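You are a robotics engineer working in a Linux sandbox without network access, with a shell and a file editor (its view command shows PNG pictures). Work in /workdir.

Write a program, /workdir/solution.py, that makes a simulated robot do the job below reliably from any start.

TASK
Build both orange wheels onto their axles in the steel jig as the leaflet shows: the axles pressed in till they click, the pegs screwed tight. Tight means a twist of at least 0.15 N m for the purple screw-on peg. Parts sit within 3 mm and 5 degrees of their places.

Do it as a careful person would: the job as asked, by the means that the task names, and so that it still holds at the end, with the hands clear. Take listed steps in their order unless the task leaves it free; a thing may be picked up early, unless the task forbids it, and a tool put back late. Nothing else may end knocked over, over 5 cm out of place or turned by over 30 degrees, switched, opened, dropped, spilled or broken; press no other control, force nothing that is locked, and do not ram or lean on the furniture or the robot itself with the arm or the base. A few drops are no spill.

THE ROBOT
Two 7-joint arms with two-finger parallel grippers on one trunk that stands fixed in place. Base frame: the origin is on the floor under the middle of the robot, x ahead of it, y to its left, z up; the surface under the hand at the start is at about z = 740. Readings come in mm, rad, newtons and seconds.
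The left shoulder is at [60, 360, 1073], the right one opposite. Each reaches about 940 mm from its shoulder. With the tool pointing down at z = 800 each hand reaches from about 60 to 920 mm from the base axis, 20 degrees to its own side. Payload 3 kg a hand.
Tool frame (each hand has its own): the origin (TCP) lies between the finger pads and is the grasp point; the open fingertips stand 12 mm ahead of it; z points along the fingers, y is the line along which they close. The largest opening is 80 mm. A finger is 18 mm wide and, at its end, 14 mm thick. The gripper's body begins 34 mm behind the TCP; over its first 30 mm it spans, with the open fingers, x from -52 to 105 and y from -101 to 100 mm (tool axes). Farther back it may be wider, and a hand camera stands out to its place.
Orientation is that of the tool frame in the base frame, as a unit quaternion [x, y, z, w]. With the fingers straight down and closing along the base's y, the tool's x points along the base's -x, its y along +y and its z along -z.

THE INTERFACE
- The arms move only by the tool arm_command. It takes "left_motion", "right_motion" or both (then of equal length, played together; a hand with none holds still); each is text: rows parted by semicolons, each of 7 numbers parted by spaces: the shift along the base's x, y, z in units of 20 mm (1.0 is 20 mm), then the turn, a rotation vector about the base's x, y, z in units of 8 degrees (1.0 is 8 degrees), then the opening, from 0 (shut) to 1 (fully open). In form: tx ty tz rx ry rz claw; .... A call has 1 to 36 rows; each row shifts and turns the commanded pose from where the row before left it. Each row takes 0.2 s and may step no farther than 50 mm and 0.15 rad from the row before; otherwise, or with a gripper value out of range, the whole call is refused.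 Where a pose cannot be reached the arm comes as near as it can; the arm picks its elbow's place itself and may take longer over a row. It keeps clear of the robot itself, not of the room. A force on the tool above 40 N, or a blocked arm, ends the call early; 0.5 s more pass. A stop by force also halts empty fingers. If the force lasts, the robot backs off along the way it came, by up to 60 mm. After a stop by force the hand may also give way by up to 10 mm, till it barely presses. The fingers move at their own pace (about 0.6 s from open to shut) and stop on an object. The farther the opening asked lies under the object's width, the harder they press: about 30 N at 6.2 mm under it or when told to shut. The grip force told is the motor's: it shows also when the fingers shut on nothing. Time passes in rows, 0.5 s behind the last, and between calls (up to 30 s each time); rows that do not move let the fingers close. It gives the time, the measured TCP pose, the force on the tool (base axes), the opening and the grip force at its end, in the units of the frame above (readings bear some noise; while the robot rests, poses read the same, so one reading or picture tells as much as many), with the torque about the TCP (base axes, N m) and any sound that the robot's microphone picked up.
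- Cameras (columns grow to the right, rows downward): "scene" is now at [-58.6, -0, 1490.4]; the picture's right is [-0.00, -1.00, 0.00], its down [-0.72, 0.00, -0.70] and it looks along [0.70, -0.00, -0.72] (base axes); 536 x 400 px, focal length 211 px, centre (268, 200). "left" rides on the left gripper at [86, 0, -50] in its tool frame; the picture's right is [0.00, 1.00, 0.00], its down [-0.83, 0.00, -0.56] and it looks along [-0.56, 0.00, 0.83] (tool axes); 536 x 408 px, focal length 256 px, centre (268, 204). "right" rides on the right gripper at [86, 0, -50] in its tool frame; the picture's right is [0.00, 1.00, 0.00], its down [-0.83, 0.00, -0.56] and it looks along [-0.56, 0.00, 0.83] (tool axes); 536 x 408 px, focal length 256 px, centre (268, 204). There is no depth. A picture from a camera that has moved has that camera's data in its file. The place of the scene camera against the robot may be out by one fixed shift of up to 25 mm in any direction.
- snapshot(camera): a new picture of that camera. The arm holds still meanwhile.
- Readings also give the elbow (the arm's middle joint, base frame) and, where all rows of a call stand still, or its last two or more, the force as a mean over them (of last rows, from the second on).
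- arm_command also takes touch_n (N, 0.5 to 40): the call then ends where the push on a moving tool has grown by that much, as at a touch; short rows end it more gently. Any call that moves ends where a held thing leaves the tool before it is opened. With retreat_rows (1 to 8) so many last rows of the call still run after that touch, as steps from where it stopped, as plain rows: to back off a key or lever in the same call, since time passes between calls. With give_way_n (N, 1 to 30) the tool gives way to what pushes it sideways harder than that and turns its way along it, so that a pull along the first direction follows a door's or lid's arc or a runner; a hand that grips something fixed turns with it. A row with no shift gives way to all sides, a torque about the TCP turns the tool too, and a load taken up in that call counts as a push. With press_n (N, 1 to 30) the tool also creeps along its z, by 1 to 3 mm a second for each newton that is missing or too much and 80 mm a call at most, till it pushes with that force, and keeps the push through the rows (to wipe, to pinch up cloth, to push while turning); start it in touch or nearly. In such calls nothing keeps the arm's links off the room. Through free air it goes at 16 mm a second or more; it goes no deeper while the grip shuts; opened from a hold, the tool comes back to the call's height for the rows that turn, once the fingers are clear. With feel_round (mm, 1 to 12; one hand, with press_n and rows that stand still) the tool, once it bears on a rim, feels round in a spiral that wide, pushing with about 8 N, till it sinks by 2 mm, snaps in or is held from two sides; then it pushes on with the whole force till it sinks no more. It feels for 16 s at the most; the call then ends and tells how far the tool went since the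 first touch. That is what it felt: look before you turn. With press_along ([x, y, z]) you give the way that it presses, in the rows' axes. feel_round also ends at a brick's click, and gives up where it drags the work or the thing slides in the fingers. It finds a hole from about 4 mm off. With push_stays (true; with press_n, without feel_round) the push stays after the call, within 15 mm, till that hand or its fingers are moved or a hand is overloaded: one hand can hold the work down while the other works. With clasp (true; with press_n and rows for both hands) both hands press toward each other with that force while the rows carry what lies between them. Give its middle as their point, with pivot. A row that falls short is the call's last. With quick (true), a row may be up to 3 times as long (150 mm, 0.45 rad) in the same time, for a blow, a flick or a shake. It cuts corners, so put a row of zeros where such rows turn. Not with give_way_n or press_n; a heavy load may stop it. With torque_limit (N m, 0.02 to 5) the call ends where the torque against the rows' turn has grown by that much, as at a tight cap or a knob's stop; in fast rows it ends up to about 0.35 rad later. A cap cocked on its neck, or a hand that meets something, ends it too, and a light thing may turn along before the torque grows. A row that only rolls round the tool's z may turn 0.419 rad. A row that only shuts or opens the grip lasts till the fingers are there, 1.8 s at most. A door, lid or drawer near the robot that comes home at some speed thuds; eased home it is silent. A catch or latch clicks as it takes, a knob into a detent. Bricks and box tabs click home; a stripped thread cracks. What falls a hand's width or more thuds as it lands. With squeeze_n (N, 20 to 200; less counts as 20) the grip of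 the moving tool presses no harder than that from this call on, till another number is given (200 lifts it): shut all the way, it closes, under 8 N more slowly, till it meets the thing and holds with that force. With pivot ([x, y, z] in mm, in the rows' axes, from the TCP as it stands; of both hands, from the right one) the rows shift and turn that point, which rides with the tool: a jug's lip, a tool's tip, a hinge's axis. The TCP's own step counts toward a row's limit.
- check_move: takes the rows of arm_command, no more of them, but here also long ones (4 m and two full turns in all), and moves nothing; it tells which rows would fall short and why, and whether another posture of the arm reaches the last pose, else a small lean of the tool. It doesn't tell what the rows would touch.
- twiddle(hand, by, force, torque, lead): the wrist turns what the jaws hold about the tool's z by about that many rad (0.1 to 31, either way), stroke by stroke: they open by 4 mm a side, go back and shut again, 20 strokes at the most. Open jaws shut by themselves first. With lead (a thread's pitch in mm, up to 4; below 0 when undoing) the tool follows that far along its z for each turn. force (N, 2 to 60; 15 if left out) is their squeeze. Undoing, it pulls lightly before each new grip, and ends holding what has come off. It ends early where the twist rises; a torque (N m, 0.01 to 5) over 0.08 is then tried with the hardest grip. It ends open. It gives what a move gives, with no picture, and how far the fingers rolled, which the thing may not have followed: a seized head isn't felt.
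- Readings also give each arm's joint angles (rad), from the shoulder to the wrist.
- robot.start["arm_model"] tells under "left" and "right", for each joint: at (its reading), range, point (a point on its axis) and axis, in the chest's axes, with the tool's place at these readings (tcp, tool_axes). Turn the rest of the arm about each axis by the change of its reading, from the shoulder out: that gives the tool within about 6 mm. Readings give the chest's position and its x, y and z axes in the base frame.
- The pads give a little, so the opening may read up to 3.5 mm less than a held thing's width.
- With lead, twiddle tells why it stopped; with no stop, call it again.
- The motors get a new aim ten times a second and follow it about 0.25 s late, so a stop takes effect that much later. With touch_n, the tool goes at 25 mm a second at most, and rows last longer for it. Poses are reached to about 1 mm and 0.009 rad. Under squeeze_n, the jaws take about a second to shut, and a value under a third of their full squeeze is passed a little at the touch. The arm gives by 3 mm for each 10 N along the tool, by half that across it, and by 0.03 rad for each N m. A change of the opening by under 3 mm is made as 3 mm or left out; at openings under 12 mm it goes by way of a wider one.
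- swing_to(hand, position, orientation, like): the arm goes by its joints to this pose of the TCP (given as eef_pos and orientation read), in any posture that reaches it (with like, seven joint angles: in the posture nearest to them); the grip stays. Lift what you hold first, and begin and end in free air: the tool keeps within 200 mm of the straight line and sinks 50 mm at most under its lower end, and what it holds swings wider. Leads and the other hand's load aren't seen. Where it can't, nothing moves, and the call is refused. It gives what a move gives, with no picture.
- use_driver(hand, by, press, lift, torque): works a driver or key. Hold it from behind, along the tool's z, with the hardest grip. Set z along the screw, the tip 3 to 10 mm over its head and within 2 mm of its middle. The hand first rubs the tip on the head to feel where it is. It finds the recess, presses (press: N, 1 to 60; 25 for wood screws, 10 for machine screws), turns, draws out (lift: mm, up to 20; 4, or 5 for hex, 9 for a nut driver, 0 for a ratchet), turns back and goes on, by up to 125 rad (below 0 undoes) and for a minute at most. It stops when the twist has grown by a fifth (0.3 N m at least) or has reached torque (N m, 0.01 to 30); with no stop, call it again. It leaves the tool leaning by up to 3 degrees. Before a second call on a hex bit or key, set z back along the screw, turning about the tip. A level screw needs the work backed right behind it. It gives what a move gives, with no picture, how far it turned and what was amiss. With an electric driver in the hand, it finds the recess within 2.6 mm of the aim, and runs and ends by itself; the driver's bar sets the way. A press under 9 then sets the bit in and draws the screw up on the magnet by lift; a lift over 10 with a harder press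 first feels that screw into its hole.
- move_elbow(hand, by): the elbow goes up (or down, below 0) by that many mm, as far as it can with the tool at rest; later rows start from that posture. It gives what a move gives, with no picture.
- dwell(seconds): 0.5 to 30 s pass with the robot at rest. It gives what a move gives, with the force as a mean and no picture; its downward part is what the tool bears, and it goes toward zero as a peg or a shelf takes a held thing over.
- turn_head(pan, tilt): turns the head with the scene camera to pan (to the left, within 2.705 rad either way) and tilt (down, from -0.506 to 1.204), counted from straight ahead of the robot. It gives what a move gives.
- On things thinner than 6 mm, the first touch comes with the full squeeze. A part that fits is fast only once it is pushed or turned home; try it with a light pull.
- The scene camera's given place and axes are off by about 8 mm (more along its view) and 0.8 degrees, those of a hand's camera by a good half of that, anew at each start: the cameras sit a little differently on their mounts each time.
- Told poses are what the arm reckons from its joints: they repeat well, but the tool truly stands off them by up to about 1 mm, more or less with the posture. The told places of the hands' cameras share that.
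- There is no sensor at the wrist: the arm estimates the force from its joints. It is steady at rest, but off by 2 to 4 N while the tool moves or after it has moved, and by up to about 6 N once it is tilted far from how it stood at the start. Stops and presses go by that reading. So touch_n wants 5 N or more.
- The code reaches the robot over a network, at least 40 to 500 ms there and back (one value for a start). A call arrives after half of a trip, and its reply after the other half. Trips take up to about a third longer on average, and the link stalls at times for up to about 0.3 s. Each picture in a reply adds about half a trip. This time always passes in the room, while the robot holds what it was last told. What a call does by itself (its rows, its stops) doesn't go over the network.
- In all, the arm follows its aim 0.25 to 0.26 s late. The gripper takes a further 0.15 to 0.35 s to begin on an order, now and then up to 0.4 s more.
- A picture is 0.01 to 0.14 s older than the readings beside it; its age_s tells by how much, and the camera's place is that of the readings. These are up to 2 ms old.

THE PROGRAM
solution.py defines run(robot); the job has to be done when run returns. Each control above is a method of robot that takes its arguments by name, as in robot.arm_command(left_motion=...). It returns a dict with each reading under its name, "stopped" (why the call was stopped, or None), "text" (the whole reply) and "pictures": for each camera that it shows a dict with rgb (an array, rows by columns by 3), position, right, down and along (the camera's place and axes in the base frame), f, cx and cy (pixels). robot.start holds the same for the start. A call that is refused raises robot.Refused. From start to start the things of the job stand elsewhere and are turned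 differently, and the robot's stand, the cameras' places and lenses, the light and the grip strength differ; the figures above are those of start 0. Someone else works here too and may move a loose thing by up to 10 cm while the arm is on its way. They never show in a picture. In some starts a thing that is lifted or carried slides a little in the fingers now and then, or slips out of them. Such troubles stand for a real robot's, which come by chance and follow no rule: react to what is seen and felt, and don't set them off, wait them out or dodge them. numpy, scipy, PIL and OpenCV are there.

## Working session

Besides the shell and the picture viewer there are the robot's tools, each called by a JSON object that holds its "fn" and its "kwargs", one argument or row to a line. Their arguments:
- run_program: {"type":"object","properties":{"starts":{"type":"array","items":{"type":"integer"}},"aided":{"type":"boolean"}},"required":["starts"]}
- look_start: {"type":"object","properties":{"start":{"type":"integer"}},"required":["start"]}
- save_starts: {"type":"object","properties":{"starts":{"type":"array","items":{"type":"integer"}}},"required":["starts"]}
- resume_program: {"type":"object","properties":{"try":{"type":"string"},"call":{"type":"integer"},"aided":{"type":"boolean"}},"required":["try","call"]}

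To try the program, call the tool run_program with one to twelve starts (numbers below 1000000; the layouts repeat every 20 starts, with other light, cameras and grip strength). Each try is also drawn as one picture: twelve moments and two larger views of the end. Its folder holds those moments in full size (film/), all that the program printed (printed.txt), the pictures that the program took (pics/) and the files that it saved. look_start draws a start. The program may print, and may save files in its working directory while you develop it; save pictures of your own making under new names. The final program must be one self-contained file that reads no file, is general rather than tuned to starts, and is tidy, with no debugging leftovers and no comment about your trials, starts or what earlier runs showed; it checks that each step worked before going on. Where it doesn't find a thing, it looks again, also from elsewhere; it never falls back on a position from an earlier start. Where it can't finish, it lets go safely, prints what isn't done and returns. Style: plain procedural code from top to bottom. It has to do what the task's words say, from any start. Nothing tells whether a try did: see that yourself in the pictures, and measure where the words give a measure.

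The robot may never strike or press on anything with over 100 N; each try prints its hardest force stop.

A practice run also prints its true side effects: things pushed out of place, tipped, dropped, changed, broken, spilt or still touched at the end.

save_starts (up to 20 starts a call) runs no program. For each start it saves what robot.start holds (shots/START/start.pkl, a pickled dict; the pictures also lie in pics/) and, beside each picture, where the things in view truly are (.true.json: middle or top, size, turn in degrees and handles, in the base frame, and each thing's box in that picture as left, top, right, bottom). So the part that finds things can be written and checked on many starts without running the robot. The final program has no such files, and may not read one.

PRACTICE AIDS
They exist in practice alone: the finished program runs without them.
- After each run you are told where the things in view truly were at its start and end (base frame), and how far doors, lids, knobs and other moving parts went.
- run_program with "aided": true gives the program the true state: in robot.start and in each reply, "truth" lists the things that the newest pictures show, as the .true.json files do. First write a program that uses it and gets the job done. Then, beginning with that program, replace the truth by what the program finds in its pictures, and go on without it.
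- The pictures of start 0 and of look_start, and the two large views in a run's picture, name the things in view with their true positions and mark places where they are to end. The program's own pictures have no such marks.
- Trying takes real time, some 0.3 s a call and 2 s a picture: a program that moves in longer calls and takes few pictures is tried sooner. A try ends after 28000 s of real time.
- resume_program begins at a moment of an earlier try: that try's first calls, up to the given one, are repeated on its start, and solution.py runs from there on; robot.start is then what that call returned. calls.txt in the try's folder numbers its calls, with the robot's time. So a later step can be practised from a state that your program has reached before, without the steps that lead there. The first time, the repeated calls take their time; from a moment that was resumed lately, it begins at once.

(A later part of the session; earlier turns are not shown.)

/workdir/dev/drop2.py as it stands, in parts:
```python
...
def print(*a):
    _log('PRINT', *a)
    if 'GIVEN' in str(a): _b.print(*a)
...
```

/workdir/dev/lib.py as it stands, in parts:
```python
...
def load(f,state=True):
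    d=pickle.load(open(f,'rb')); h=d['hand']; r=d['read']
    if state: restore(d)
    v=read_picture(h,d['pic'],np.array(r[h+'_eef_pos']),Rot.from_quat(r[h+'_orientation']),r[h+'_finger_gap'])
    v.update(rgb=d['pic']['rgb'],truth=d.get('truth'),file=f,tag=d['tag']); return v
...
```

{"fn": "run_program", "kwargs": {
  "starts": [208,220,221,222,223,224,225,226,227,228,229,230]
}}

```text
start 208: the program ran to its end; ended at 877 s after 288 calls; force stops 1, the hardest at 40 N; side effects: none; picture: runs/029_start208/film.png
truly, at the start (base frame, mm): short gold spacer middle [696.0, 281.0, 764.0], turned -90.0 degrees; blue wheel bearing middle [621.0, 281.0, 763.0], turned -90.0 degrees; short gold spacer middle [696.0, -109.0, 764.0], turned -90.0 degrees; blue wheel bearing middle [621.0, 351.0, 763.0], turned -90.0 degrees; silver core tube middle [621.0, 421.0, 765.0], turned -90.0 degrees; orange scooter wheel middle [796.0, 366.0, 774.0], turned -90.0 degrees; long red spacer middle [696.0, 351.0, 767.0], turned -90.0 degrees; blue wheel bearing middle [621.0, -109.0, 763.0], turned -90.0 degrees; long red spacer middle [696.0, -179.0, 767.0], turned -90.0 degrees; blue wheel bearing middle [621.0, -179.0, 763.0], turned -90.0 degrees; silver core tube middle [621.0, -249.0, 765.0], turned -90.0 degrees; orange scooter wheel middle [796.0, -194.0, 774.0], turned -90.0 degrees; silver short axle middle [801.0, -74.0, 782.0], turned -90.0 degrees; purple screw-on peg middle [675.0, 433.0, 775.0], turned 95.0 degrees; black long axle middle [801.0, 246.0, 788.0], turned -90.0 degrees; purple screw-on peg middle [822.0, -290.0, 775.0], turned -73.0 degrees
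truly, at the end (base frame, mm): orange scooter wheel middle [666.0, 156.0, 804.0], turned -90.0 degrees; long red spacer middle [666.0, 16.0, 829.0], turned -90.0 degrees; blue wheel bearing middle [666.0, 16.0, 818.0], turned -90.0 degrees; orange scooter wheel middle [666.0, 16.0, 810.0], turned -91.0 degrees; purple screw-on peg middle [665.0, 156.0, 848.0], turned 59.0 degrees; black long axle middle [666.0, 16.0, 811.0], turned -88.0 degrees; purple screw-on peg middle [666.0, 16.0, 860.0], turned -107.0 degrees; teal t-shirt middle [826.0, -438.0, 775.0], its own corners (two of the hem, then the upper outer ends) [[831.0, -357.0, 742.0], [849.0, -433.0, 741.0], [728.0, -454.0, 741.0], [899.0, -377.0, 743.0]], the middle of its top edge [774.0, -530.0, 742.0], 17% lying open; steel wheel jig middle [665.0, 86.0, 767.0], turned -90.0 degrees; wheel board middle [716.0, 86.0, 754.0], turned -90.0 degrees
The wheel for the left socket: it slipped out of the fingers.
Both wheels are built, the axles have clicked in and the pegs are tight.

start 220: the program ran to its end; ended at 887 s after 292 calls; force stops 0; side effects: none; picture: runs/029_start220/film.png
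truly, at the start (base frame, mm): short gold spacer middle [596.0, 231.0, 764.0], turned -90.0 degrees; blue wheel bearing middle [521.0, 231.0, 763.0], turned -90.0 degrees; short gold spacer middle [596.0, -159.0, 764.0], turned -90.0 degrees; blue wheel bearing middle [521.0, 301.0, 763.0], turned -90.0 degrees; silver core tube middle [521.0, 371.0, 765.0], turned -90.0 degrees; orange scooter wheel middle [696.0, 316.0, 774.0], turned -90.0 degrees; long red spacer middle [596.0, 301.0, 767.0], turned -90.0 degrees; blue wheel bearing middle [521.0, -159.0, 763.0], turned -90.0 degrees; long red spacer middle [596.0, -229.0, 767.0], turned -90.0 degrees; blue wheel bearing middle [521.0, -229.0, 763.0], turned -90.0 degrees; silver core tube middle [521.0, -299.0, 765.0], turned -90.0 degrees; orange scooter wheel middle [696.0, -244.0, 774.0], turned -90.0 degrees; silver short axle middle [701.0, -124.0, 782.0], turned -90.0 degrees; purple screw-on peg middle [683.0, 411.0, 775.0], turned 31.0 degrees; black long axle middle [701.0, 196.0, 788.0], turned -90.0 degrees; purple screw-on peg middle [579.0, -314.0, 775.0], turned 171.0 degrees
truly, at the end (base frame, mm): orange scooter wheel middle [566.0, 106.0, 804.0], turned -90.0 degrees; long red spacer middle [566.0, -34.0, 829.0], turned -89.0 degrees; blue wheel bearing middle [566.0, -34.0, 818.0], turned -93.0 degrees; orange scooter wheel middle [566.0, -34.0, 810.0], turned -91.0 degrees; purple screw-on peg middle [566.0, 106.0, 848.0], turned -18.0 degrees; black long axle middle [566.0, -34.0, 811.0], turned -93.0 degrees; purple screw-on peg middle [566.0, -34.0, 860.0], turned 136.0 degrees; teal t-shirt middle [726.0, -488.0, 775.0], its own corners (two of the hem, then the upper outer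 ends) [[731.0, -407.0, 742.0], [749.0, -483.0, 741.0], [628.0, -504.0, 741.0], [799.0, -427.0, 743.0]], the middle of its top edge [674.0, -580.0, 742.0], 17% lying open; steel wheel jig middle [566.0, 36.0, 767.0], turned -90.0 degrees; wheel board middle [616.0, 36.0, 754.0], turned -90.0 degrees
The black axle for the right socket: it slipped out of the fingers.
Both wheels are built, the axles have clicked in and the pegs are tight.

start 221: the program ran to its end; ended at 945 s after 326 calls; force stops 0; side effects: none; picture: runs/029_start221/film.png
truly, at the start (base frame, mm): short gold spacer middle [646.0, 231.0, 764.0], turned -90.0 degrees; blue wheel bearing middle [571.0, 231.0, 763.0], turned -90.0 degrees; short gold spacer middle [646.0, -159.0, 764.0], turned -90.0 degrees; blue wheel bearing middle [571.0, 301.0, 763.0], turned -90.0 degrees; silver core tube middle [571.0, 371.0, 765.0], turned -90.0 degrees; orange scooter wheel middle [746.0, 316.0, 774.0], turned -90.0 degrees; long red spacer middle [646.0, 301.0, 767.0], turned -90.0 degrees; blue wheel bearing middle [571.0, -159.0, 763.0], turned -90.0 degrees; long red spacer middle [646.0, -229.0, 767.0], turned -90.0 degrees; blue wheel bearing middle [571.0, -229.0, 763.0], turned -90.0 degrees; silver core tube middle [571.0, -299.0, 765.0], turned -90.0 degrees; orange scooter wheel middle [746.0, -244.0, 774.0], turned -90.0 degrees; silver short axle middle [751.0, -124.0, 782.0], turned -90.0 degrees; purple screw-on peg middle [588.0, 409.0, 775.0], turned -175.0 degrees; black long axle middle [751.0, 196.0, 788.0], turned -90.0 degrees; purple screw-on peg middle [634.0, -342.0, 775.0], turned 150.0 degrees
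truly, at the end (base frame, mm): orange scooter wheel middle [616.0, 106.0, 804.0], turned -89.0 degrees; long red spacer middle [616.0, -34.0, 829.0], turned -89.0 degrees; blue wheel bearing middle [616.0, -34.0, 818.0], turned -91.0 degrees; orange scooter wheel middle [616.0, -33.0, 810.0], turned -90.0 degrees; purple screw-on peg middle [616.0, 106.0, 848.0], turned 139.0 degrees; black long axle middle [616.0, -34.0, 811.0], turned -90.0 degrees; purple screw-on peg middle [616.0, -34.0, 860.0], turned 130.0 degrees; teal t-shirt middle [776.0, -488.0, 775.0], its own corners (two of the hem, then the upper outer ends) [[781.0, -407.0, 742.0], [799.0, -483.0, 741.0], [678.0, -504.0, 741.0], [849.0, -427.0, 743.0]], the middle of its top edge [724.0, -580.0, 742.0], 17% lying open; steel wheel jig middle [616.0, 36.0, 767.0], turned -90.0 degrees; wheel board middle [666.0, 36.0, 754.0], turned -90.0 degrees
The wheel for the left socket: it slipped out of the fingers.
The bearing for the left socket: it slipped out of the fingers.
The bearing for the left socket: something is in the way of the fingers.
The bearing for the left socket: something is in the way of the fingers.
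The bearing for the left socket: it lay where the fingers had no room.
Both wheels are built, the axles have clicked in and the pegs are tight.

start 222: the program ran to its end; ended at 900 s after 294 calls; force stops 0; side effects: none; picture: runs/029_start222/film.png
truly, at the start (base frame, mm): short gold spacer middle [646.0, 231.0, 764.0], turned -90.0 degrees; blue wheel bearing middle [571.0, 231.0, 763.0], turned -90.0 degrees; short gold spacer middle [646.0, -159.0, 764.0], turned -90.0 degrees; blue wheel bearing middle [571.0, 301.0, 763.0], turned -90.0 degrees; silver core tube middle [571.0, 371.0, 765.0], turned -90.0 degrees; orange scooter wheel middle [746.0, 316.0, 774.0], turned -90.0 degrees; long red spacer middle [646.0, 301.0, 767.0], turned -90.0 degrees; blue wheel bearing middle [571.0, -159.0, 763.0], turned -90.0 degrees; long red spacer middle [646.0, -229.0, 767.0], turned -90.0 degrees; blue wheel bearing middle [571.0, -229.0, 763.0], turned -90.0 degrees; silver core tube middle [571.0, -299.0, 765.0], turned -90.0 degrees; orange scooter wheel middle [746.0, -244.0, 774.0], turned -90.0 degrees; silver short axle middle [751.0, -124.0, 782.0], turned -90.0 degrees; purple screw-on peg middle [525.0, 340.0, 775.0], turned -80.0 degrees; black long axle middle [751.0, 196.0, 788.0], turned -90.0 degrees; purple screw-on peg middle [646.0, -299.0, 775.0], turned -90.0 degrees
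truly, at the end (base frame, mm): orange scooter wheel middle [615.0, 106.0, 804.0], turned -90.0 degrees; long red spacer middle [616.0, -34.0, 829.0], turned -90.0 degrees; blue wheel bearing middle [616.0, -34.0, 818.0], turned -90.0 degrees; orange scooter wheel middle [616.0, -33.0, 810.0], turned -90.0 degrees; purple screw-on peg middle [616.0, 106.0, 848.0], turned -110.0 degrees; black long axle middle [616.0, -34.0, 811.0], turned -90.0 degrees; purple screw-on peg middle [616.0, -34.0, 860.0], turned -125.0 degrees; teal t-shirt middle [776.0, -488.0, 775.0], its own corners (two of the hem, then the upper outer ends) [[781.0, -407.0, 742.0], [799.0, -483.0, 741.0], [678.0, -504.0, 741.0], [849.0, -427.0, 743.0]], the middle of its top edge [724.0, -580.0, 742.0], 17% lying open; steel wheel jig middle [616.0, 36.0, 767.0], turned -90.0 degrees; wheel board middle [666.0, 36.0, 754.0], turned -90.0 degrees
Both wheels are built, the axles have clicked in and the pegs are tight.

start 223: the program ran to its end; ended at 846 s after 269 calls; force stops 0; side effects: none; picture: runs/029_start223/film.png
truly, at the start (base frame, mm): short gold spacer middle [646.0, 231.0, 764.0], turned -90.0 degrees; blue wheel bearing middle [571.0, 231.0, 763.0], turned -90.0 degrees; short gold spacer middle [646.0, -159.0, 764.0], turned -90.0 degrees; blue wheel bearing middle [571.0, 301.0, 763.0], turned -90.0 degrees; silver core tube middle [571.0, 371.0, 765.0], turned -90.0 degrees; orange scooter wheel middle [746.0, 316.0, 774.0], turned -90.0 degrees; long red spacer middle [646.0, 301.0, 767.0], turned -90.0 degrees; blue wheel bearing middle [571.0, -159.0, 763.0], turned -90.0 degrees; long red spacer middle [646.0, -229.0, 767.0], turned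 -90.0 degrees; blue wheel bearing middle [571.0, -229.0, 763.0], turned -90.0 degrees; silver core tube middle [571.0, -299.0, 765.0], turned -90.0 degrees; orange scooter wheel middle [746.0, -244.0, 774.0], turned -90.0 degrees; silver short axle middle [751.0, -124.0, 782.0], turned -90.0 degrees; purple screw-on peg middle [707.0, 135.0, 775.0], turned 33.0 degrees; black long axle middle [751.0, 196.0, 788.0], turned -90.0 degrees; purple screw-on peg middle [646.0, -299.0, 775.0], turned -90.0 degrees
truly, at the end (base frame, mm): orange scooter wheel middle [616.0, 106.0, 804.0], turned -90.0 degrees; long red spacer middle [616.0, -34.0, 829.0], turned -90.0 degrees; blue wheel bearing middle [616.0, -34.0, 818.0], turned -91.0 degrees; orange scooter wheel middle [616.0, -34.0, 810.0], turned -90.0 degrees; purple screw-on peg middle [616.0, 106.0, 848.0], turned -6.0 degrees; black long axle middle [616.0, -34.0, 811.0], turned -88.0 degrees; purple screw-on peg middle [616.0, -34.0, 860.0], turned -125.0 degrees; teal t-shirt middle [776.0, -488.0, 775.0], its own corners (two of the hem, then the upper outer ends) [[781.0, -407.0, 742.0], [799.0, -483.0, 741.0], [678.0, -504.0, 741.0], [849.0, -427.0, 743.0]], the middle of its top edge [724.0, -580.0, 742.0], 17% lying open; steel wheel jig middle [616.0, 36.0, 767.0], turned -90.0 degrees; wheel board middle [666.0, 36.0, 754.0], turned -90.0 degrees
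Both wheels are built, the axles have clicked in and the pegs are tight.

start 224: the program ran to its end; ended at 795 s after 269 calls; force stops 0; side effects: none; picture: runs/029_start224/film.png
truly, at the start (base frame, mm): short gold spacer middle [596.0, 181.0, 764.0], turned -90.0 degrees; blue wheel bearing middle [521.0, 181.0, 763.0], turned -90.0 degrees; short gold spacer middle [596.0, -209.0, 764.0], turned -90.0 degrees; blue wheel bearing middle [521.0, 251.0, 763.0], turned -90.0 degrees; silver core tube middle [521.0, 321.0, 765.0], turned -90.0 degrees; orange scooter wheel middle [696.0, 266.0, 774.0], turned -90.0 degrees; long red spacer middle [596.0, 251.0, 767.0], turned -90.0 degrees; blue wheel bearing middle [521.0, -209.0, 763.0], turned -90.0 degrees; long red spacer middle [596.0, -279.0, 767.0], turned -90.0 degrees; blue wheel bearing middle [521.0, -279.0, 763.0], turned -90.0 degrees; silver core tube middle [521.0, -349.0, 765.0], turned -90.0 degrees; orange scooter wheel middle [696.0, -294.0, 774.0], turned -90.0 degrees; silver short axle middle [701.0, -174.0, 782.0], turned -90.0 degrees; purple screw-on peg middle [693.0, 92.0, 775.0], turned 50.0 degrees; black long axle middle [701.0, 146.0, 788.0], turned -90.0 degrees; purple screw-on peg middle [635.0, -392.0, 775.0], turned -74.0 degrees
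truly, at the end (base frame, mm): orange scooter wheel middle [565.0, 56.0, 804.0], turned -88.0 degrees; long red spacer middle [565.0, -84.0, 829.0], turned -87.0 degrees; blue wheel bearing middle [565.0, -84.0, 819.0], turned -84.0 degrees; long red spacer middle [565.0, -84.0, 791.0], turned -91.0 degrees; orange scooter wheel middle [565.0, -84.0, 810.0], turned -90.0 degrees; purple screw-on peg middle [565.0, 56.0, 848.0], turned 12.0 degrees; black long axle middle [565.0, -84.0, 811.0], turned -91.0 degrees; purple screw-on peg middle [565.0, -84.0, 860.0], turned -92.0 degrees; teal t-shirt middle [726.0, -538.0, 775.0], its own corners (two of the hem, then the upper outer ends) [[731.0, -457.0, 742.0], [749.0, -533.0, 741.0], [628.0, -554.0, 741.0], [799.0, -477.0, 743.0]], the middle of its top edge [674.0, -630.0, 742.0], 17% lying open; steel wheel jig middle [565.0, -14.0, 767.0], turned -90.0 degrees; wheel board middle [616.0, -14.0, 754.0], turned -90.0 degrees
Both wheels are built, the axles have clicked in and the pegs are tight.

start 225: the program ran to its end; ended at 958 s after 309 calls; force stops 0; side effects: none; picture: runs/029_start225/film.png
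truly, at the start (base frame, mm): short gold spacer middle [746.0, 281.0, 764.0], turned -90.0 degrees; blue wheel bearing middle [671.0, 281.0, 763.0], turned -90.0 degrees; short gold spacer middle [746.0, -109.0, 764.0], turned -90.0 degrees; blue wheel bearing middle [671.0, 351.0, 763.0], turned -90.0 degrees; silver core tube middle [671.0, 421.0, 765.0], turned -90.0 degrees; orange scooter wheel middle [846.0, 366.0, 774.0], turned -90.0 degrees; long red spacer middle [746.0, 351.0, 767.0], turned -90.0 degrees; blue wheel bearing middle [671.0, -109.0, 763.0], turned -90.0 degrees; long red spacer middle [746.0, -179.0, 767.0], turned -90.0 degrees; blue wheel bearing middle [671.0, -179.0, 763.0], turned -90.0 degrees; silver core tube middle [671.0, -249.0, 765.0], turned -90.0 degrees; orange scooter wheel middle [846.0, -194.0, 774.0], turned -90.0 degrees; silver short axle middle [851.0, -74.0, 782.0], turned -90.0 degrees; purple screw-on peg middle [842.0, 505.0, 757.0], turned 176.0 degrees; black long axle middle [851.0, 246.0, 788.0], turned -90.0 degrees; purple screw-on peg middle [746.0, -249.0, 775.0], turned -90.0 degrees
truly, at the end (base frame, mm): orange scooter wheel middle [717.0, 156.0, 804.0], turned -91.0 degrees; long red spacer middle [716.0, 16.0, 829.0], turned -89.0 degrees; blue wheel bearing middle [717.0, 16.0, 818.0], turned -92.0 degrees; orange scooter wheel middle [717.0, 16.0, 810.0], turned -90.0 degrees; purple screw-on peg middle [716.0, 156.0, 848.0], turned 109.0 degrees; black long axle middle [716.0, 16.0, 811.0], turned -88.0 degrees; purple screw-on peg middle [716.0, 16.0, 860.0], turned -125.0 degrees; teal t-shirt middle [876.0, -437.0, 775.0], its own corners (two of the hem, then the upper outer ends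) [[881.0, -357.0, 742.0], [899.0, -433.0, 741.0], [778.0, -454.0, 741.0], [949.0, -377.0, 743.0]], the middle of its top edge [824.0, -530.0, 742.0], 17% lying open; steel wheel jig middle [716.0, 86.0, 767.0], turned -90.0 degrees; wheel board middle [766.0, 86.0, 754.0], turned -90.0 degrees
Both wheels are built, the axles have clicked in and the pegs are tight.

start 226: the program ran to its end; ended at 852 s after 291 calls; force stops 0; side effects: none; picture: runs/029_start226/film.png
truly, at the start (base frame, mm): short gold spacer middle [596.0, 281.0, 764.0], turned -90.0 degrees; blue wheel bearing middle [521.0, 281.0, 763.0], turned -90.0 degrees; short gold spacer middle [596.0, -109.0, 764.0], turned -90.0 degrees; blue wheel bearing middle [521.0, 351.0, 763.0], turned -90.0 degrees; silver core tube middle [521.0, 421.0, 765.0], turned -90.0 degrees; orange scooter wheel middle [696.0, 366.0, 774.0], turned -90.0 degrees; long red spacer middle [596.0, 351.0, 767.0], turned -90.0 degrees; long red spacer middle [596.0, -179.0, 767.0], turned -90.0 degrees; orange scooter wheel middle [696.0, -194.0, 774.0], turned -90.0 degrees; silver short axle middle [701.0, -74.0, 782.0], turned -90.0 degrees; purple screw-on peg middle [658.0, 196.0, 775.0], turned -83.0 degrees; black long axle middle [701.0, 246.0, 788.0], turned -90.0 degrees; purple screw-on peg middle [641.0, -338.0, 757.0], turned -176.0 degrees; teal t-shirt middle [726.0, -438.0, 775.0], its own corners (two of the hem, then the upper outer ends) [[731.0, -357.0, 742.0], [749.0, -433.0, 741.0], [628.0, -454.0, 741.0], [799.0, -377.0, 743.0]], the middle of its top edge [674.0, -530.0, 742.0], 17% lying open; steel wheel jig middle [566.0, 86.0, 767.0], turned -90.0 degrees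; wheel board middle [616.0, 86.0, 754.0], turned -90.0 degrees
truly, at the end (base frame, mm): orange scooter wheel middle [566.0, 156.0, 804.0], turned -90.0 degrees; blue wheel bearing middle [566.0, 16.0, 818.0], turned -90.0 degrees; orange scooter wheel middle [566.0, 16.0, 810.0], turned -90.0 degrees; purple screw-on peg middle [566.0, 156.0, 848.0], turned -116.0 degrees; purple screw-on peg middle [566.0, 16.0, 860.0], turned 164.0 degrees; teal t-shirt middle [726.0, -438.0, 775.0], its own corners (two of the hem, then the upper outer ends) [[731.0, -357.0, 742.0], [749.0, -433.0, 741.0], [628.0, -454.0, 741.0], [799.0, -377.0, 743.0]], the middle of its top edge [674.0, -530.0, 742.0], 17% lying open; steel wheel jig middle [566.0, 86.0, 767.0], turned -90.0 degrees; wheel board middle [616.0, 86.0, 754.0], turned -90.0 degrees
Both wheels are built, the axles have clicked in and the pegs are tight.

start 227: the program ran to its end; ended at 879 s after 303 calls; force stops 0; side effects: none; picture: runs/029_start227/film.png
truly, at the start (base frame, mm): short gold spacer middle [696.0, 231.0, 764.0], turned -90.0 degrees; blue wheel bearing middle [621.0, 231.0, 763.0], turned -90.0 degrees; short gold spacer middle [696.0, -159.0, 764.0], turned -90.0 degrees; blue wheel bearing middle [621.0, 301.0, 763.0], turned -90.0 degrees; silver core tube middle [621.0, 371.0, 765.0], turned -90.0 degrees; orange scooter wheel middle [796.0, 316.0, 774.0], turned -90.0 degrees; long red spacer middle [696.0, 301.0, 767.0], turned -90.0 degrees; blue wheel bearing middle [621.0, -159.0, 763.0], turned -90.0 degrees; long red spacer middle [696.0, -229.0, 767.0], turned -90.0 degrees; blue wheel bearing middle [621.0, -229.0, 763.0], turned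 -90.0 degrees; silver core tube middle [621.0, -299.0, 765.0], turned -90.0 degrees; orange scooter wheel middle [796.0, -244.0, 774.0], turned -90.0 degrees; silver short axle middle [801.0, -124.0, 782.0], turned -90.0 degrees; purple screw-on peg middle [665.0, 395.0, 775.0], turned 16.0 degrees; black long axle middle [801.0, 196.0, 788.0], turned -90.0 degrees; purple screw-on peg middle [671.0, -299.0, 775.0], turned -56.0 degrees
truly, at the end (base frame, mm): orange scooter wheel middle [666.0, 106.0, 804.0], turned -87.0 degrees; long red spacer middle [666.0, -34.0, 829.0], turned -92.0 degrees; blue wheel bearing middle [666.0, -34.0, 818.0], turned -93.0 degrees; orange scooter wheel middle [666.0, -34.0, 810.0], turned -92.0 degrees; purple screw-on peg middle [666.0, 106.0, 848.0], turned -18.0 degrees; black long axle middle [666.0, -34.0, 811.0], turned -88.0 degrees; purple screw-on peg middle [666.0, -34.0, 860.0], turned -93.0 degrees; teal t-shirt middle [826.0, -488.0, 775.0], its own corners (two of the hem, then the upper outer ends) [[831.0, -407.0, 742.0], [849.0, -483.0, 741.0], [728.0, -504.0, 741.0], [899.0, -427.0, 743.0]], the middle of its top edge [774.0, -580.0, 742.0], 17% lying open; steel wheel jig middle [666.0, 36.0, 767.0], turned -90.0 degrees; wheel board middle [716.0, 36.0, 754.0], turned -90.0 degrees
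The wheel for the right socket: it slipped out of the fingers.
The bearing for the left socket: it slipped out of the fingers.
Both wheels are built, the axles have clicked in and the pegs are tight.

start 228: the program ran to its end; ended at 857 s after 294 calls; force stops 0; side effects: none; picture: runs/029_start228/film.png
truly, at the start (base frame, mm): short gold spacer middle [696.0, 281.0, 764.0], turned -90.0 degrees; blue wheel bearing middle [621.0, 281.0, 763.0], turned -90.0 degrees; short gold spacer middle [696.0, -109.0, 764.0], turned -90.0 degrees; blue wheel bearing middle [621.0, 351.0, 763.0], turned -90.0 degrees; silver core tube middle [621.0, 421.0, 765.0], turned -90.0 degrees; orange scooter wheel middle [796.0, 366.0, 774.0], turned -90.0 degrees; long red spacer middle [696.0, 351.0, 767.0], turned -90.0 degrees; blue wheel bearing middle [621.0, -109.0, 763.0], turned -90.0 degrees; long red spacer middle [696.0, -179.0, 767.0], turned -90.0 degrees; blue wheel bearing middle [621.0, -179.0, 763.0], turned -90.0 degrees; silver core tube middle [621.0, -249.0, 765.0], turned -90.0 degrees; orange scooter wheel middle [796.0, -194.0, 774.0], turned -90.0 degrees; silver short axle middle [801.0, -74.0, 782.0], turned -90.0 degrees; purple screw-on peg middle [675.0, 433.0, 775.0], turned 95.0 degrees; black long axle middle [801.0, 246.0, 788.0], turned -90.0 degrees; purple screw-on peg middle [822.0, -290.0, 775.0], turned -73.0 degrees
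truly, at the end (base frame, mm): orange scooter wheel middle [666.0, 157.0, 804.0], turned -90.0 degrees; long red spacer middle [666.0, 16.0, 829.0], turned -90.0 degrees; blue wheel bearing middle [666.0, 16.0, 818.0], turned -90.0 degrees; orange scooter wheel middle [666.0, 16.0, 810.0], turned -91.0 degrees; purple screw-on peg middle [666.0, 156.0, 848.0], turned 61.0 degrees; black long axle middle [666.0, 16.0, 811.0], turned -88.0 degrees; purple screw-on peg middle [666.0, 16.0, 860.0], turned -113.0 degrees; teal t-shirt middle [826.0, -438.0, 775.0], its own corners (two of the hem, then the upper outer ends) [[831.0, -357.0, 742.0], [849.0, -433.0, 741.0], [728.0, -454.0, 741.0], [899.0, -377.0, 743.0]], the middle of its top edge [774.0, -530.0, 742.0], 17% lying open; steel wheel jig middle [666.0, 86.0, 767.0], turned -90.0 degrees; wheel board middle [716.0, 86.0, 754.0], turned -90.0 degrees
The bearing for the right socket: it slipped out of the fingers.
Both wheels are built, the axles have clicked in and the pegs are tight.

start 229: the program ran to its end; ended at 795 s after 269 calls; force stops 0; side effects: none; picture: runs/029_start229/film.png
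truly, at the start (base frame, mm): short gold spacer middle [746.0, 181.0, 764.0], turned -90.0 degrees; blue wheel bearing middle [671.0, 181.0, 763.0], turned -90.0 degrees; short gold spacer middle [746.0, -209.0, 764.0], turned -90.0 degrees; blue wheel bearing middle [671.0, 251.0, 763.0], turned -90.0 degrees; silver core tube middle [671.0, 321.0, 765.0], turned -90.0 degrees; orange scooter wheel middle [846.0, 266.0, 774.0], turned -90.0 degrees; long red spacer middle [746.0, 251.0, 767.0], turned -90.0 degrees; blue wheel bearing middle [671.0, -209.0, 763.0], turned -90.0 degrees; long red spacer middle [746.0, -279.0, 767.0], turned -90.0 degrees; blue wheel bearing middle [671.0, -279.0, 763.0], turned -90.0 degrees; silver core tube middle [671.0, -349.0, 765.0], turned -90.0 degrees; orange scooter wheel middle [846.0, -294.0, 774.0], turned -90.0 degrees; silver short axle middle [851.0, -174.0, 782.0], turned -90.0 degrees; purple screw-on peg middle [746.0, 321.0, 775.0], turned -90.0 degrees; black long axle middle [851.0, 146.0, 788.0], turned -90.0 degrees; purple screw-on peg middle [746.0, -338.0, 775.0], turned 69.0 degrees
truly, at the end (base frame, mm): orange scooter wheel middle [716.0, 56.0, 804.0], turned -90.0 degrees; long red spacer middle [716.0, -84.0, 829.0], turned -150.0 degrees; blue wheel bearing middle [716.0, -84.0, 819.0], turned -93.0 degrees; orange scooter wheel middle [716.0, -84.0, 810.0], turned -90.0 degrees; purple screw-on peg middle [716.0, 56.0, 848.0], turned -123.0 degrees; black long axle middle [716.0, -84.0, 811.0], turned -90.0 degrees; purple screw-on peg middle [716.0, -84.0, 860.0], turned 18.0 degrees; teal t-shirt middle [876.0, -537.0, 775.0], its own corners (two of the hem, then the upper outer ends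) [[881.0, -457.0, 742.0], [899.0, -533.0, 741.0], [778.0, -554.0, 741.0], [949.0, -477.0, 743.0]], the middle of its top edge [824.0, -630.0, 742.0], 17% lying open; steel wheel jig middle [716.0, -14.0, 767.0], turned -90.0 degrees; wheel board middle [766.0, -14.0, 754.0], turned -90.0 degrees
Both wheels are built, the axles have clicked in and the pegs are tight.

start 230: the program ran to its end; ended at 875 s after 271 calls; force stops 0; side effects: none; picture: runs/029_start230/film.png
truly, at the start (base frame, mm): short gold spacer middle [596.0, 131.0, 764.0], turned -90.0 degrees; blue wheel bearing middle [521.0, 131.0, 763.0], turned -90.0 degrees; short gold spacer middle [596.0, -259.0, 764.0], turned -90.0 degrees; blue wheel bearing middle [521.0, 201.0, 763.0], turned -90.0 degrees; silver core tube middle [521.0, 271.0, 765.0], turned -90.0 degrees; orange scooter wheel middle [696.0, 216.0, 774.0], turned -90.0 degrees; long red spacer middle [596.0, 201.0, 767.0], turned -90.0 degrees; blue wheel bearing middle [521.0, -259.0, 763.0], turned -90.0 degrees; long red spacer middle [596.0, -329.0, 767.0], turned -90.0 degrees; blue wheel bearing middle [521.0, -329.0, 763.0], turned -90.0 degrees; silver core tube middle [521.0, -399.0, 765.0], turned -90.0 degrees; orange scooter wheel middle [696.0, -344.0, 774.0], turned -90.0 degrees; silver short axle middle [701.0, -224.0, 782.0], turned -90.0 degrees; purple screw-on peg middle [576.0, 266.0, 775.0], turned 142.0 degrees; black long axle middle [701.0, 96.0, 788.0], turned -90.0 degrees; purple screw-on peg middle [571.0, -420.0, 775.0], turned 124.0 degrees
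truly, at the end (base frame, mm): orange scooter wheel middle [566.0, 6.0, 804.0], turned -90.0 degrees; long red spacer middle [566.0, -134.0, 829.0], turned -150.0 degrees; blue wheel bearing middle [566.0, -134.0, 818.0], turned -83.0 degrees; orange scooter wheel middle [566.0, -134.0, 810.0], turned -90.0 degrees; purple screw-on peg middle [566.0, 6.0, 848.0], turned 110.0 degrees; black long axle middle [566.0, -134.0, 811.0], turned -92.0 degrees; purple screw-on peg middle [566.0, -134.0, 860.0], turned 89.0 degrees; teal t-shirt middle [726.0, -588.0, 775.0], its own corners (two of the hem, then the upper outer ends) [[731.0, -507.0, 742.0], [749.0, -583.0, 741.0], [628.0, -604.0, 741.0], [799.0, -527.0, 743.0]], the middle of its top edge [674.0, -680.0, 742.0], 17% lying open; steel wheel jig middle [566.0, -64.0, 767.0], turned -90.0 degrees; wheel board middle [616.0, -64.0, 754.0], turned -90.0 degrees
Both wheels are built, the axles have clicked in and the pegs are tight.
```

```bash
cd /workdir/runs; ls 029_start208; grep -n -i "limit\|stop" 029_start208/calls.txt | cut -c1-260 | head -30; head -5 029_start208/calls.txt | cut -c1-300
```

```text
calls.txt
film
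film.png
pics
printed.txt
solution.py
1 1.9 s arm_command
2 2.2 s snapshot
3 4.8 s arm_command
4 5.1 s snapshot
5 7.8 s arm_command
```

View /workdir/runs/029_start208/film.png

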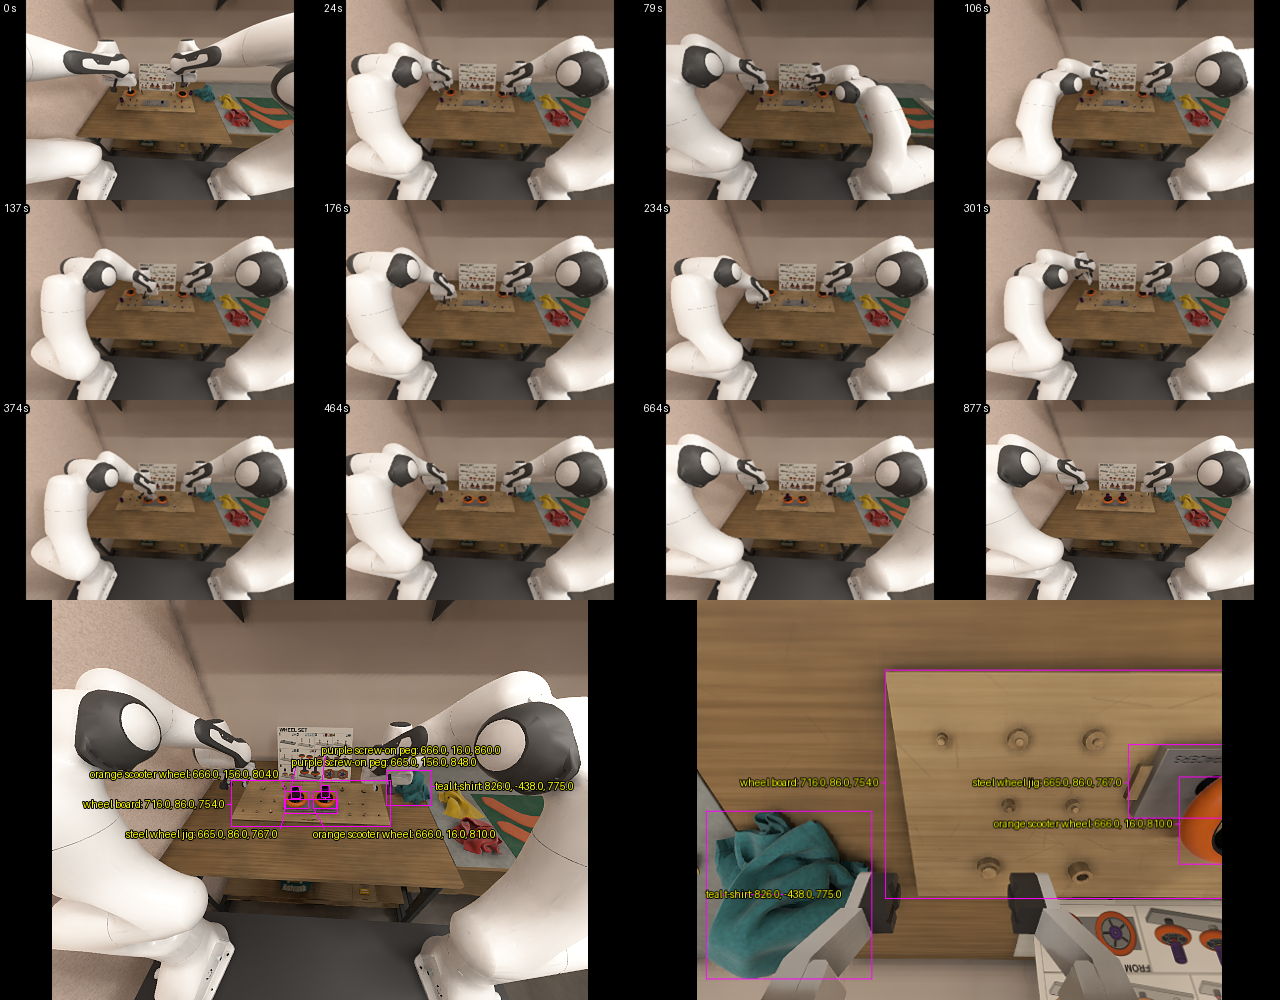

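View /workdir/runs/029_start221/film.png

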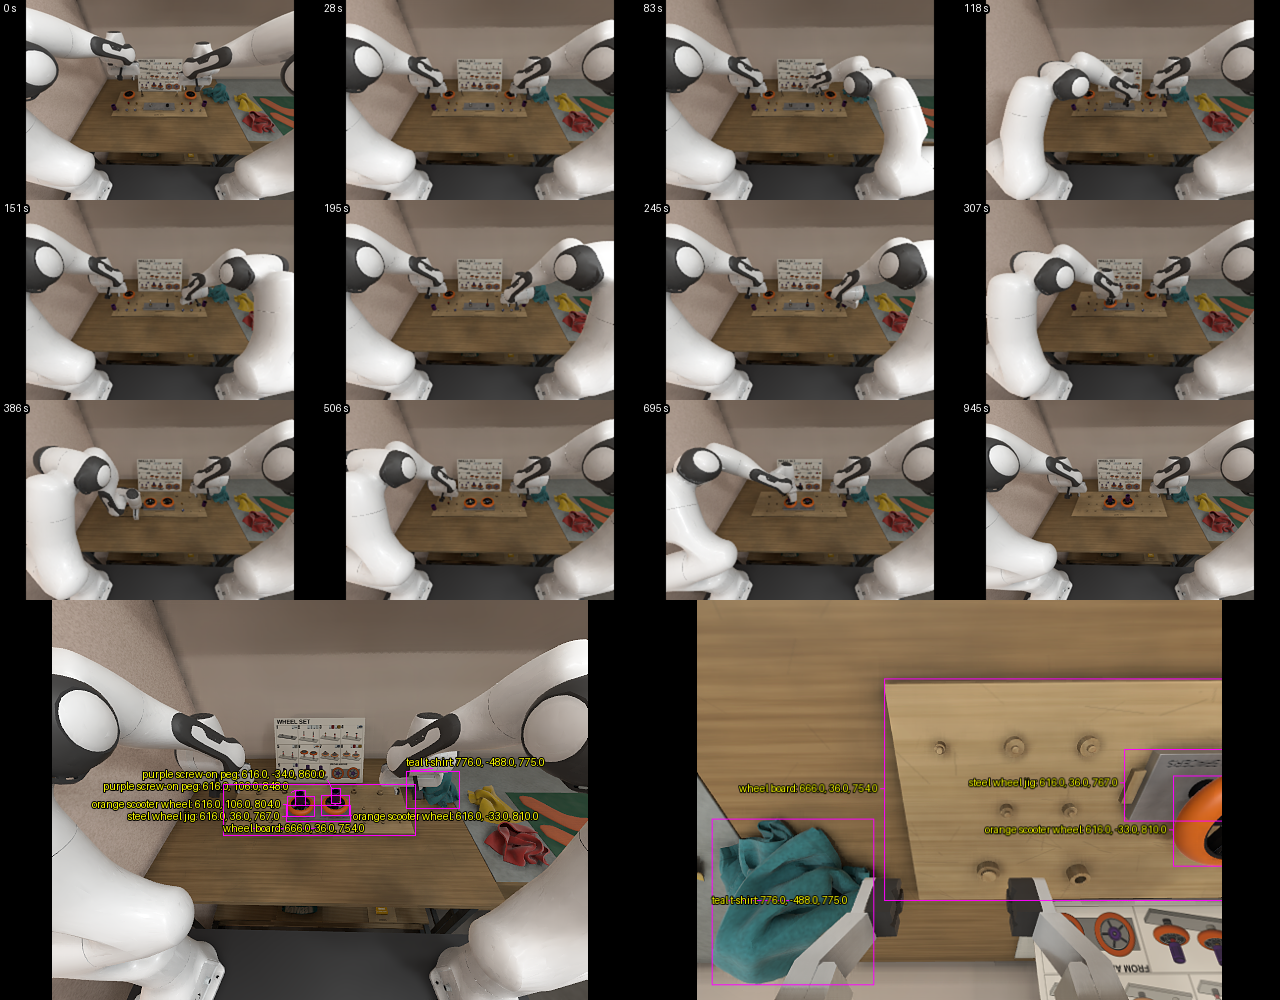

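```bash
cd /workdir/runs; python - <<'E'
import json,glob
for run in ('029_start208',):
    pics=sorted(glob.glob(run+'/pics/*.json')); pics=[p for p in pics if '/000_' not in p]
    k=0; line=''; t0=0
    for l in open(run+'/calls.txt'):
        w=l.split(); t=float(w[1])
        if w[3]=='snapshot':
            p=json.load(open(pics[k])); print(line,'|',w[0],'%.0f'%t,pics[k].split('/')[-1][:-5],[round(x) for x in p['position']]); line=''; k+=1
        else: line+=' %s%.1f'%('' if w[3]=='arm_command' else w[3],t-t0)+' '.join(w[4:])
        t0=t
E
```

```text
 1.9 | 2 2 002_left [454, 230, 1142]
 2.6 | 4 5 004_right [454, -231, 1140]
 2.7 2.4 | 7 10 009_left [454, 316, 1064]
 2.6 | 9 13 011_left [558, 356, 994]
 2.8 | 11 16 014_left [620, 161, 953]
 2.8 | 13 20 016_left [639, 402, 938]
 4.1 | 15 24 019_left [638, 332, 944]
 6.0 2.4 | 18 33 023_right [456, -146, 1062]
 2.5 | 20 36 026_right [560, -186, 992]
 2.8 | 22 39 028_right [621, 9, 952]
 2.8 | 24 42 031_right [641, -231, 937]
 4.1 | 26 46 033_right [640, -161, 942]
 32.5 | 28 79 036_right [715, -109, 885]
 1.7 3.0 1.3 3.5 | 33 88 042_right [579, 121, 885]
 1.3 2.3 1.8 1.0 1.6 3.7 3.9 | 41 104 052_left [715, 260, 905]
 1.7 3.1 1.4 3.9 | 46 115 059_left [580, 31, 905]
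 1.3 2.4 1.7 1.0 1.8 3.5 | 53 127 067_left [610, 292, 872]
 1.8 2.2 1.4 2.8 | 58 135 073_left [579, 168, 907]
 1.3 3.0 1.3 2.0 | 63 143 079_left [578, 168, 927]
 3.1 2.7 | 66 149 083_right [613, -204, 873]
 1.9 2.3 1.4 3.4 | 71 158 089_right [584, -9, 918]
 1.3 1.6 4.4 1.0 1.4 2.1 | 78 171 097_right [584, -9, 936]
 2.9 2.6 | 81 176 101_left [536, 331, 874]
 1.8 2.0 1.2 3.2 | 86 185 106_left [581, 136, 907]
 1.4 1.6 8.7 1.0 1.1 2.2 | 93 201 115_left [580, 136, 925]
 3.1 2.9 | 96 207 119_right [540, -206, 873]
 1.8 2.0 1.4 3.4 | 101 216 124_right [585, -12, 918]
 1.4 2.9 1.2 2.0 | 106 224 130_right [583, -12, 937]
 2.9 2.6 | 109 230 133_left [531, 412, 868]
 1.8 2.2 1.4 3.6 | 114 239 139_left [578, 147, 901]
 1.3 1.7 9.0 1.0 1.4 2.0 | 121 256 147_left [575, 147, 919]
 3.1 3.5 | 124 263 150_right [557, -307, 873]
 1.8 2.2 1.4 3.8 | 129 272 156_right [602, -41, 918]
 1.4 2.9 1.2 2.0 | 134 280 161_right [602, -41, 937]
 2.9 2.8 | 137 286 165_left [709, 365, 900]
 1.9 1.7 1.4 1.7 2.5 | 143 295 171_left [638, 331, 943]
 5.1 2.8 | 146 304 175_left [751, 442, 933]
 3.4 2.8 | 149 310 178_left [709, 366, 899]
 3.3 | 151 314 180_left [709, 366, 859]
 2.0 1.3 3.6 | 155 321 185_left [579, 156, 932]
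 1.4 3.5 1.3 2.0 | 160 329 190_left [579, 156, 927]
 3.1 2.8 | 163 336 194_right [713, -214, 898]
 1.8 1.8 1.2 3.5 | 168 344 199_right [583, -2, 943]
 1.4 4.1 1.4 2.0 | 173 353 205_right [583, -3, 937]
 2.9 3.1 | 176 360 208_left [552, 333, 874]
 1.8 2.0 1.4 2.8 | 181 368 213_left [597, 209, 908]
 1.3 1.7 3.0 0.9 1.4 2.0 | 188 379 221_left [596, 210, 926]
 2.4 3.0 2.0 | 192 386 225_left [596, 209, 928]
 3.1 3.2 | 195 393 228_right [555, -164, 872]
 1.8 2.0 1.3 3.1 | 200 401 234_right [600, -39, 918]
 1.4 1.5 3.6 0.9 1.4 2.0 | 207 412 241_right [600, -39, 936]
 3.3 | 209 416 244_right [660, -195, 861]
 1.8 2.2 1.4 3.8 | 214 425 249_right [629, 70, 893]
 1.4 1.8 1.3 2.0 | 219 432 254_right [629, 71, 912]
 3.8 3.1 | 222 439 258_left [621, 396, 875]
 1.9 2.4 1.3 4.2 | 227 449 263_left [591, 60, 919]
 1.3 2.2 1.4 2.0 | 232 457 268_left [591, 61, 939]
 4.2 2.8 | 235 464 272_left [590, 446, 925]
 3.4 2.8 | 238 470 275_left [622, 366, 890]
 2.4 | 240 473 277_left [621, 366, 869]
 3.0 1.9 3.8 | 244 482 281_left [612, 89, 944]
 1.5 1.4 1.8 2.0 | 249 489 287_left [611, 90, 966]
 3.6 | 251 493 289_left [584, 184, 969]
 1.4 2.0 twiddle67.3 twiddle64.6 twiddle26.1 1.4 1.9 | 259 658 299_left [749, 170, 968]
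 6.0 2.9 2.8 | 263 670 304_right [739, -300, 923]
 3.3 2.8 | 266 676 307_right [775, -222, 888]
 2.3 | 268 679 309_right [773, -221, 868]
 3.0 1.9 4.2 | 272 688 313_right [616, 86, 953]
 1.4 1.6 1.4 2.0 | 277 695 318_right [616, 86, 977]
 4.1 | 279 699 321_right [592, -31, 979]
 1.4 2.2 twiddle65.9 twiddle64.7 twiddle36.5 1.5 2.0 | 287 874 331_right [620, -58, 976]
```

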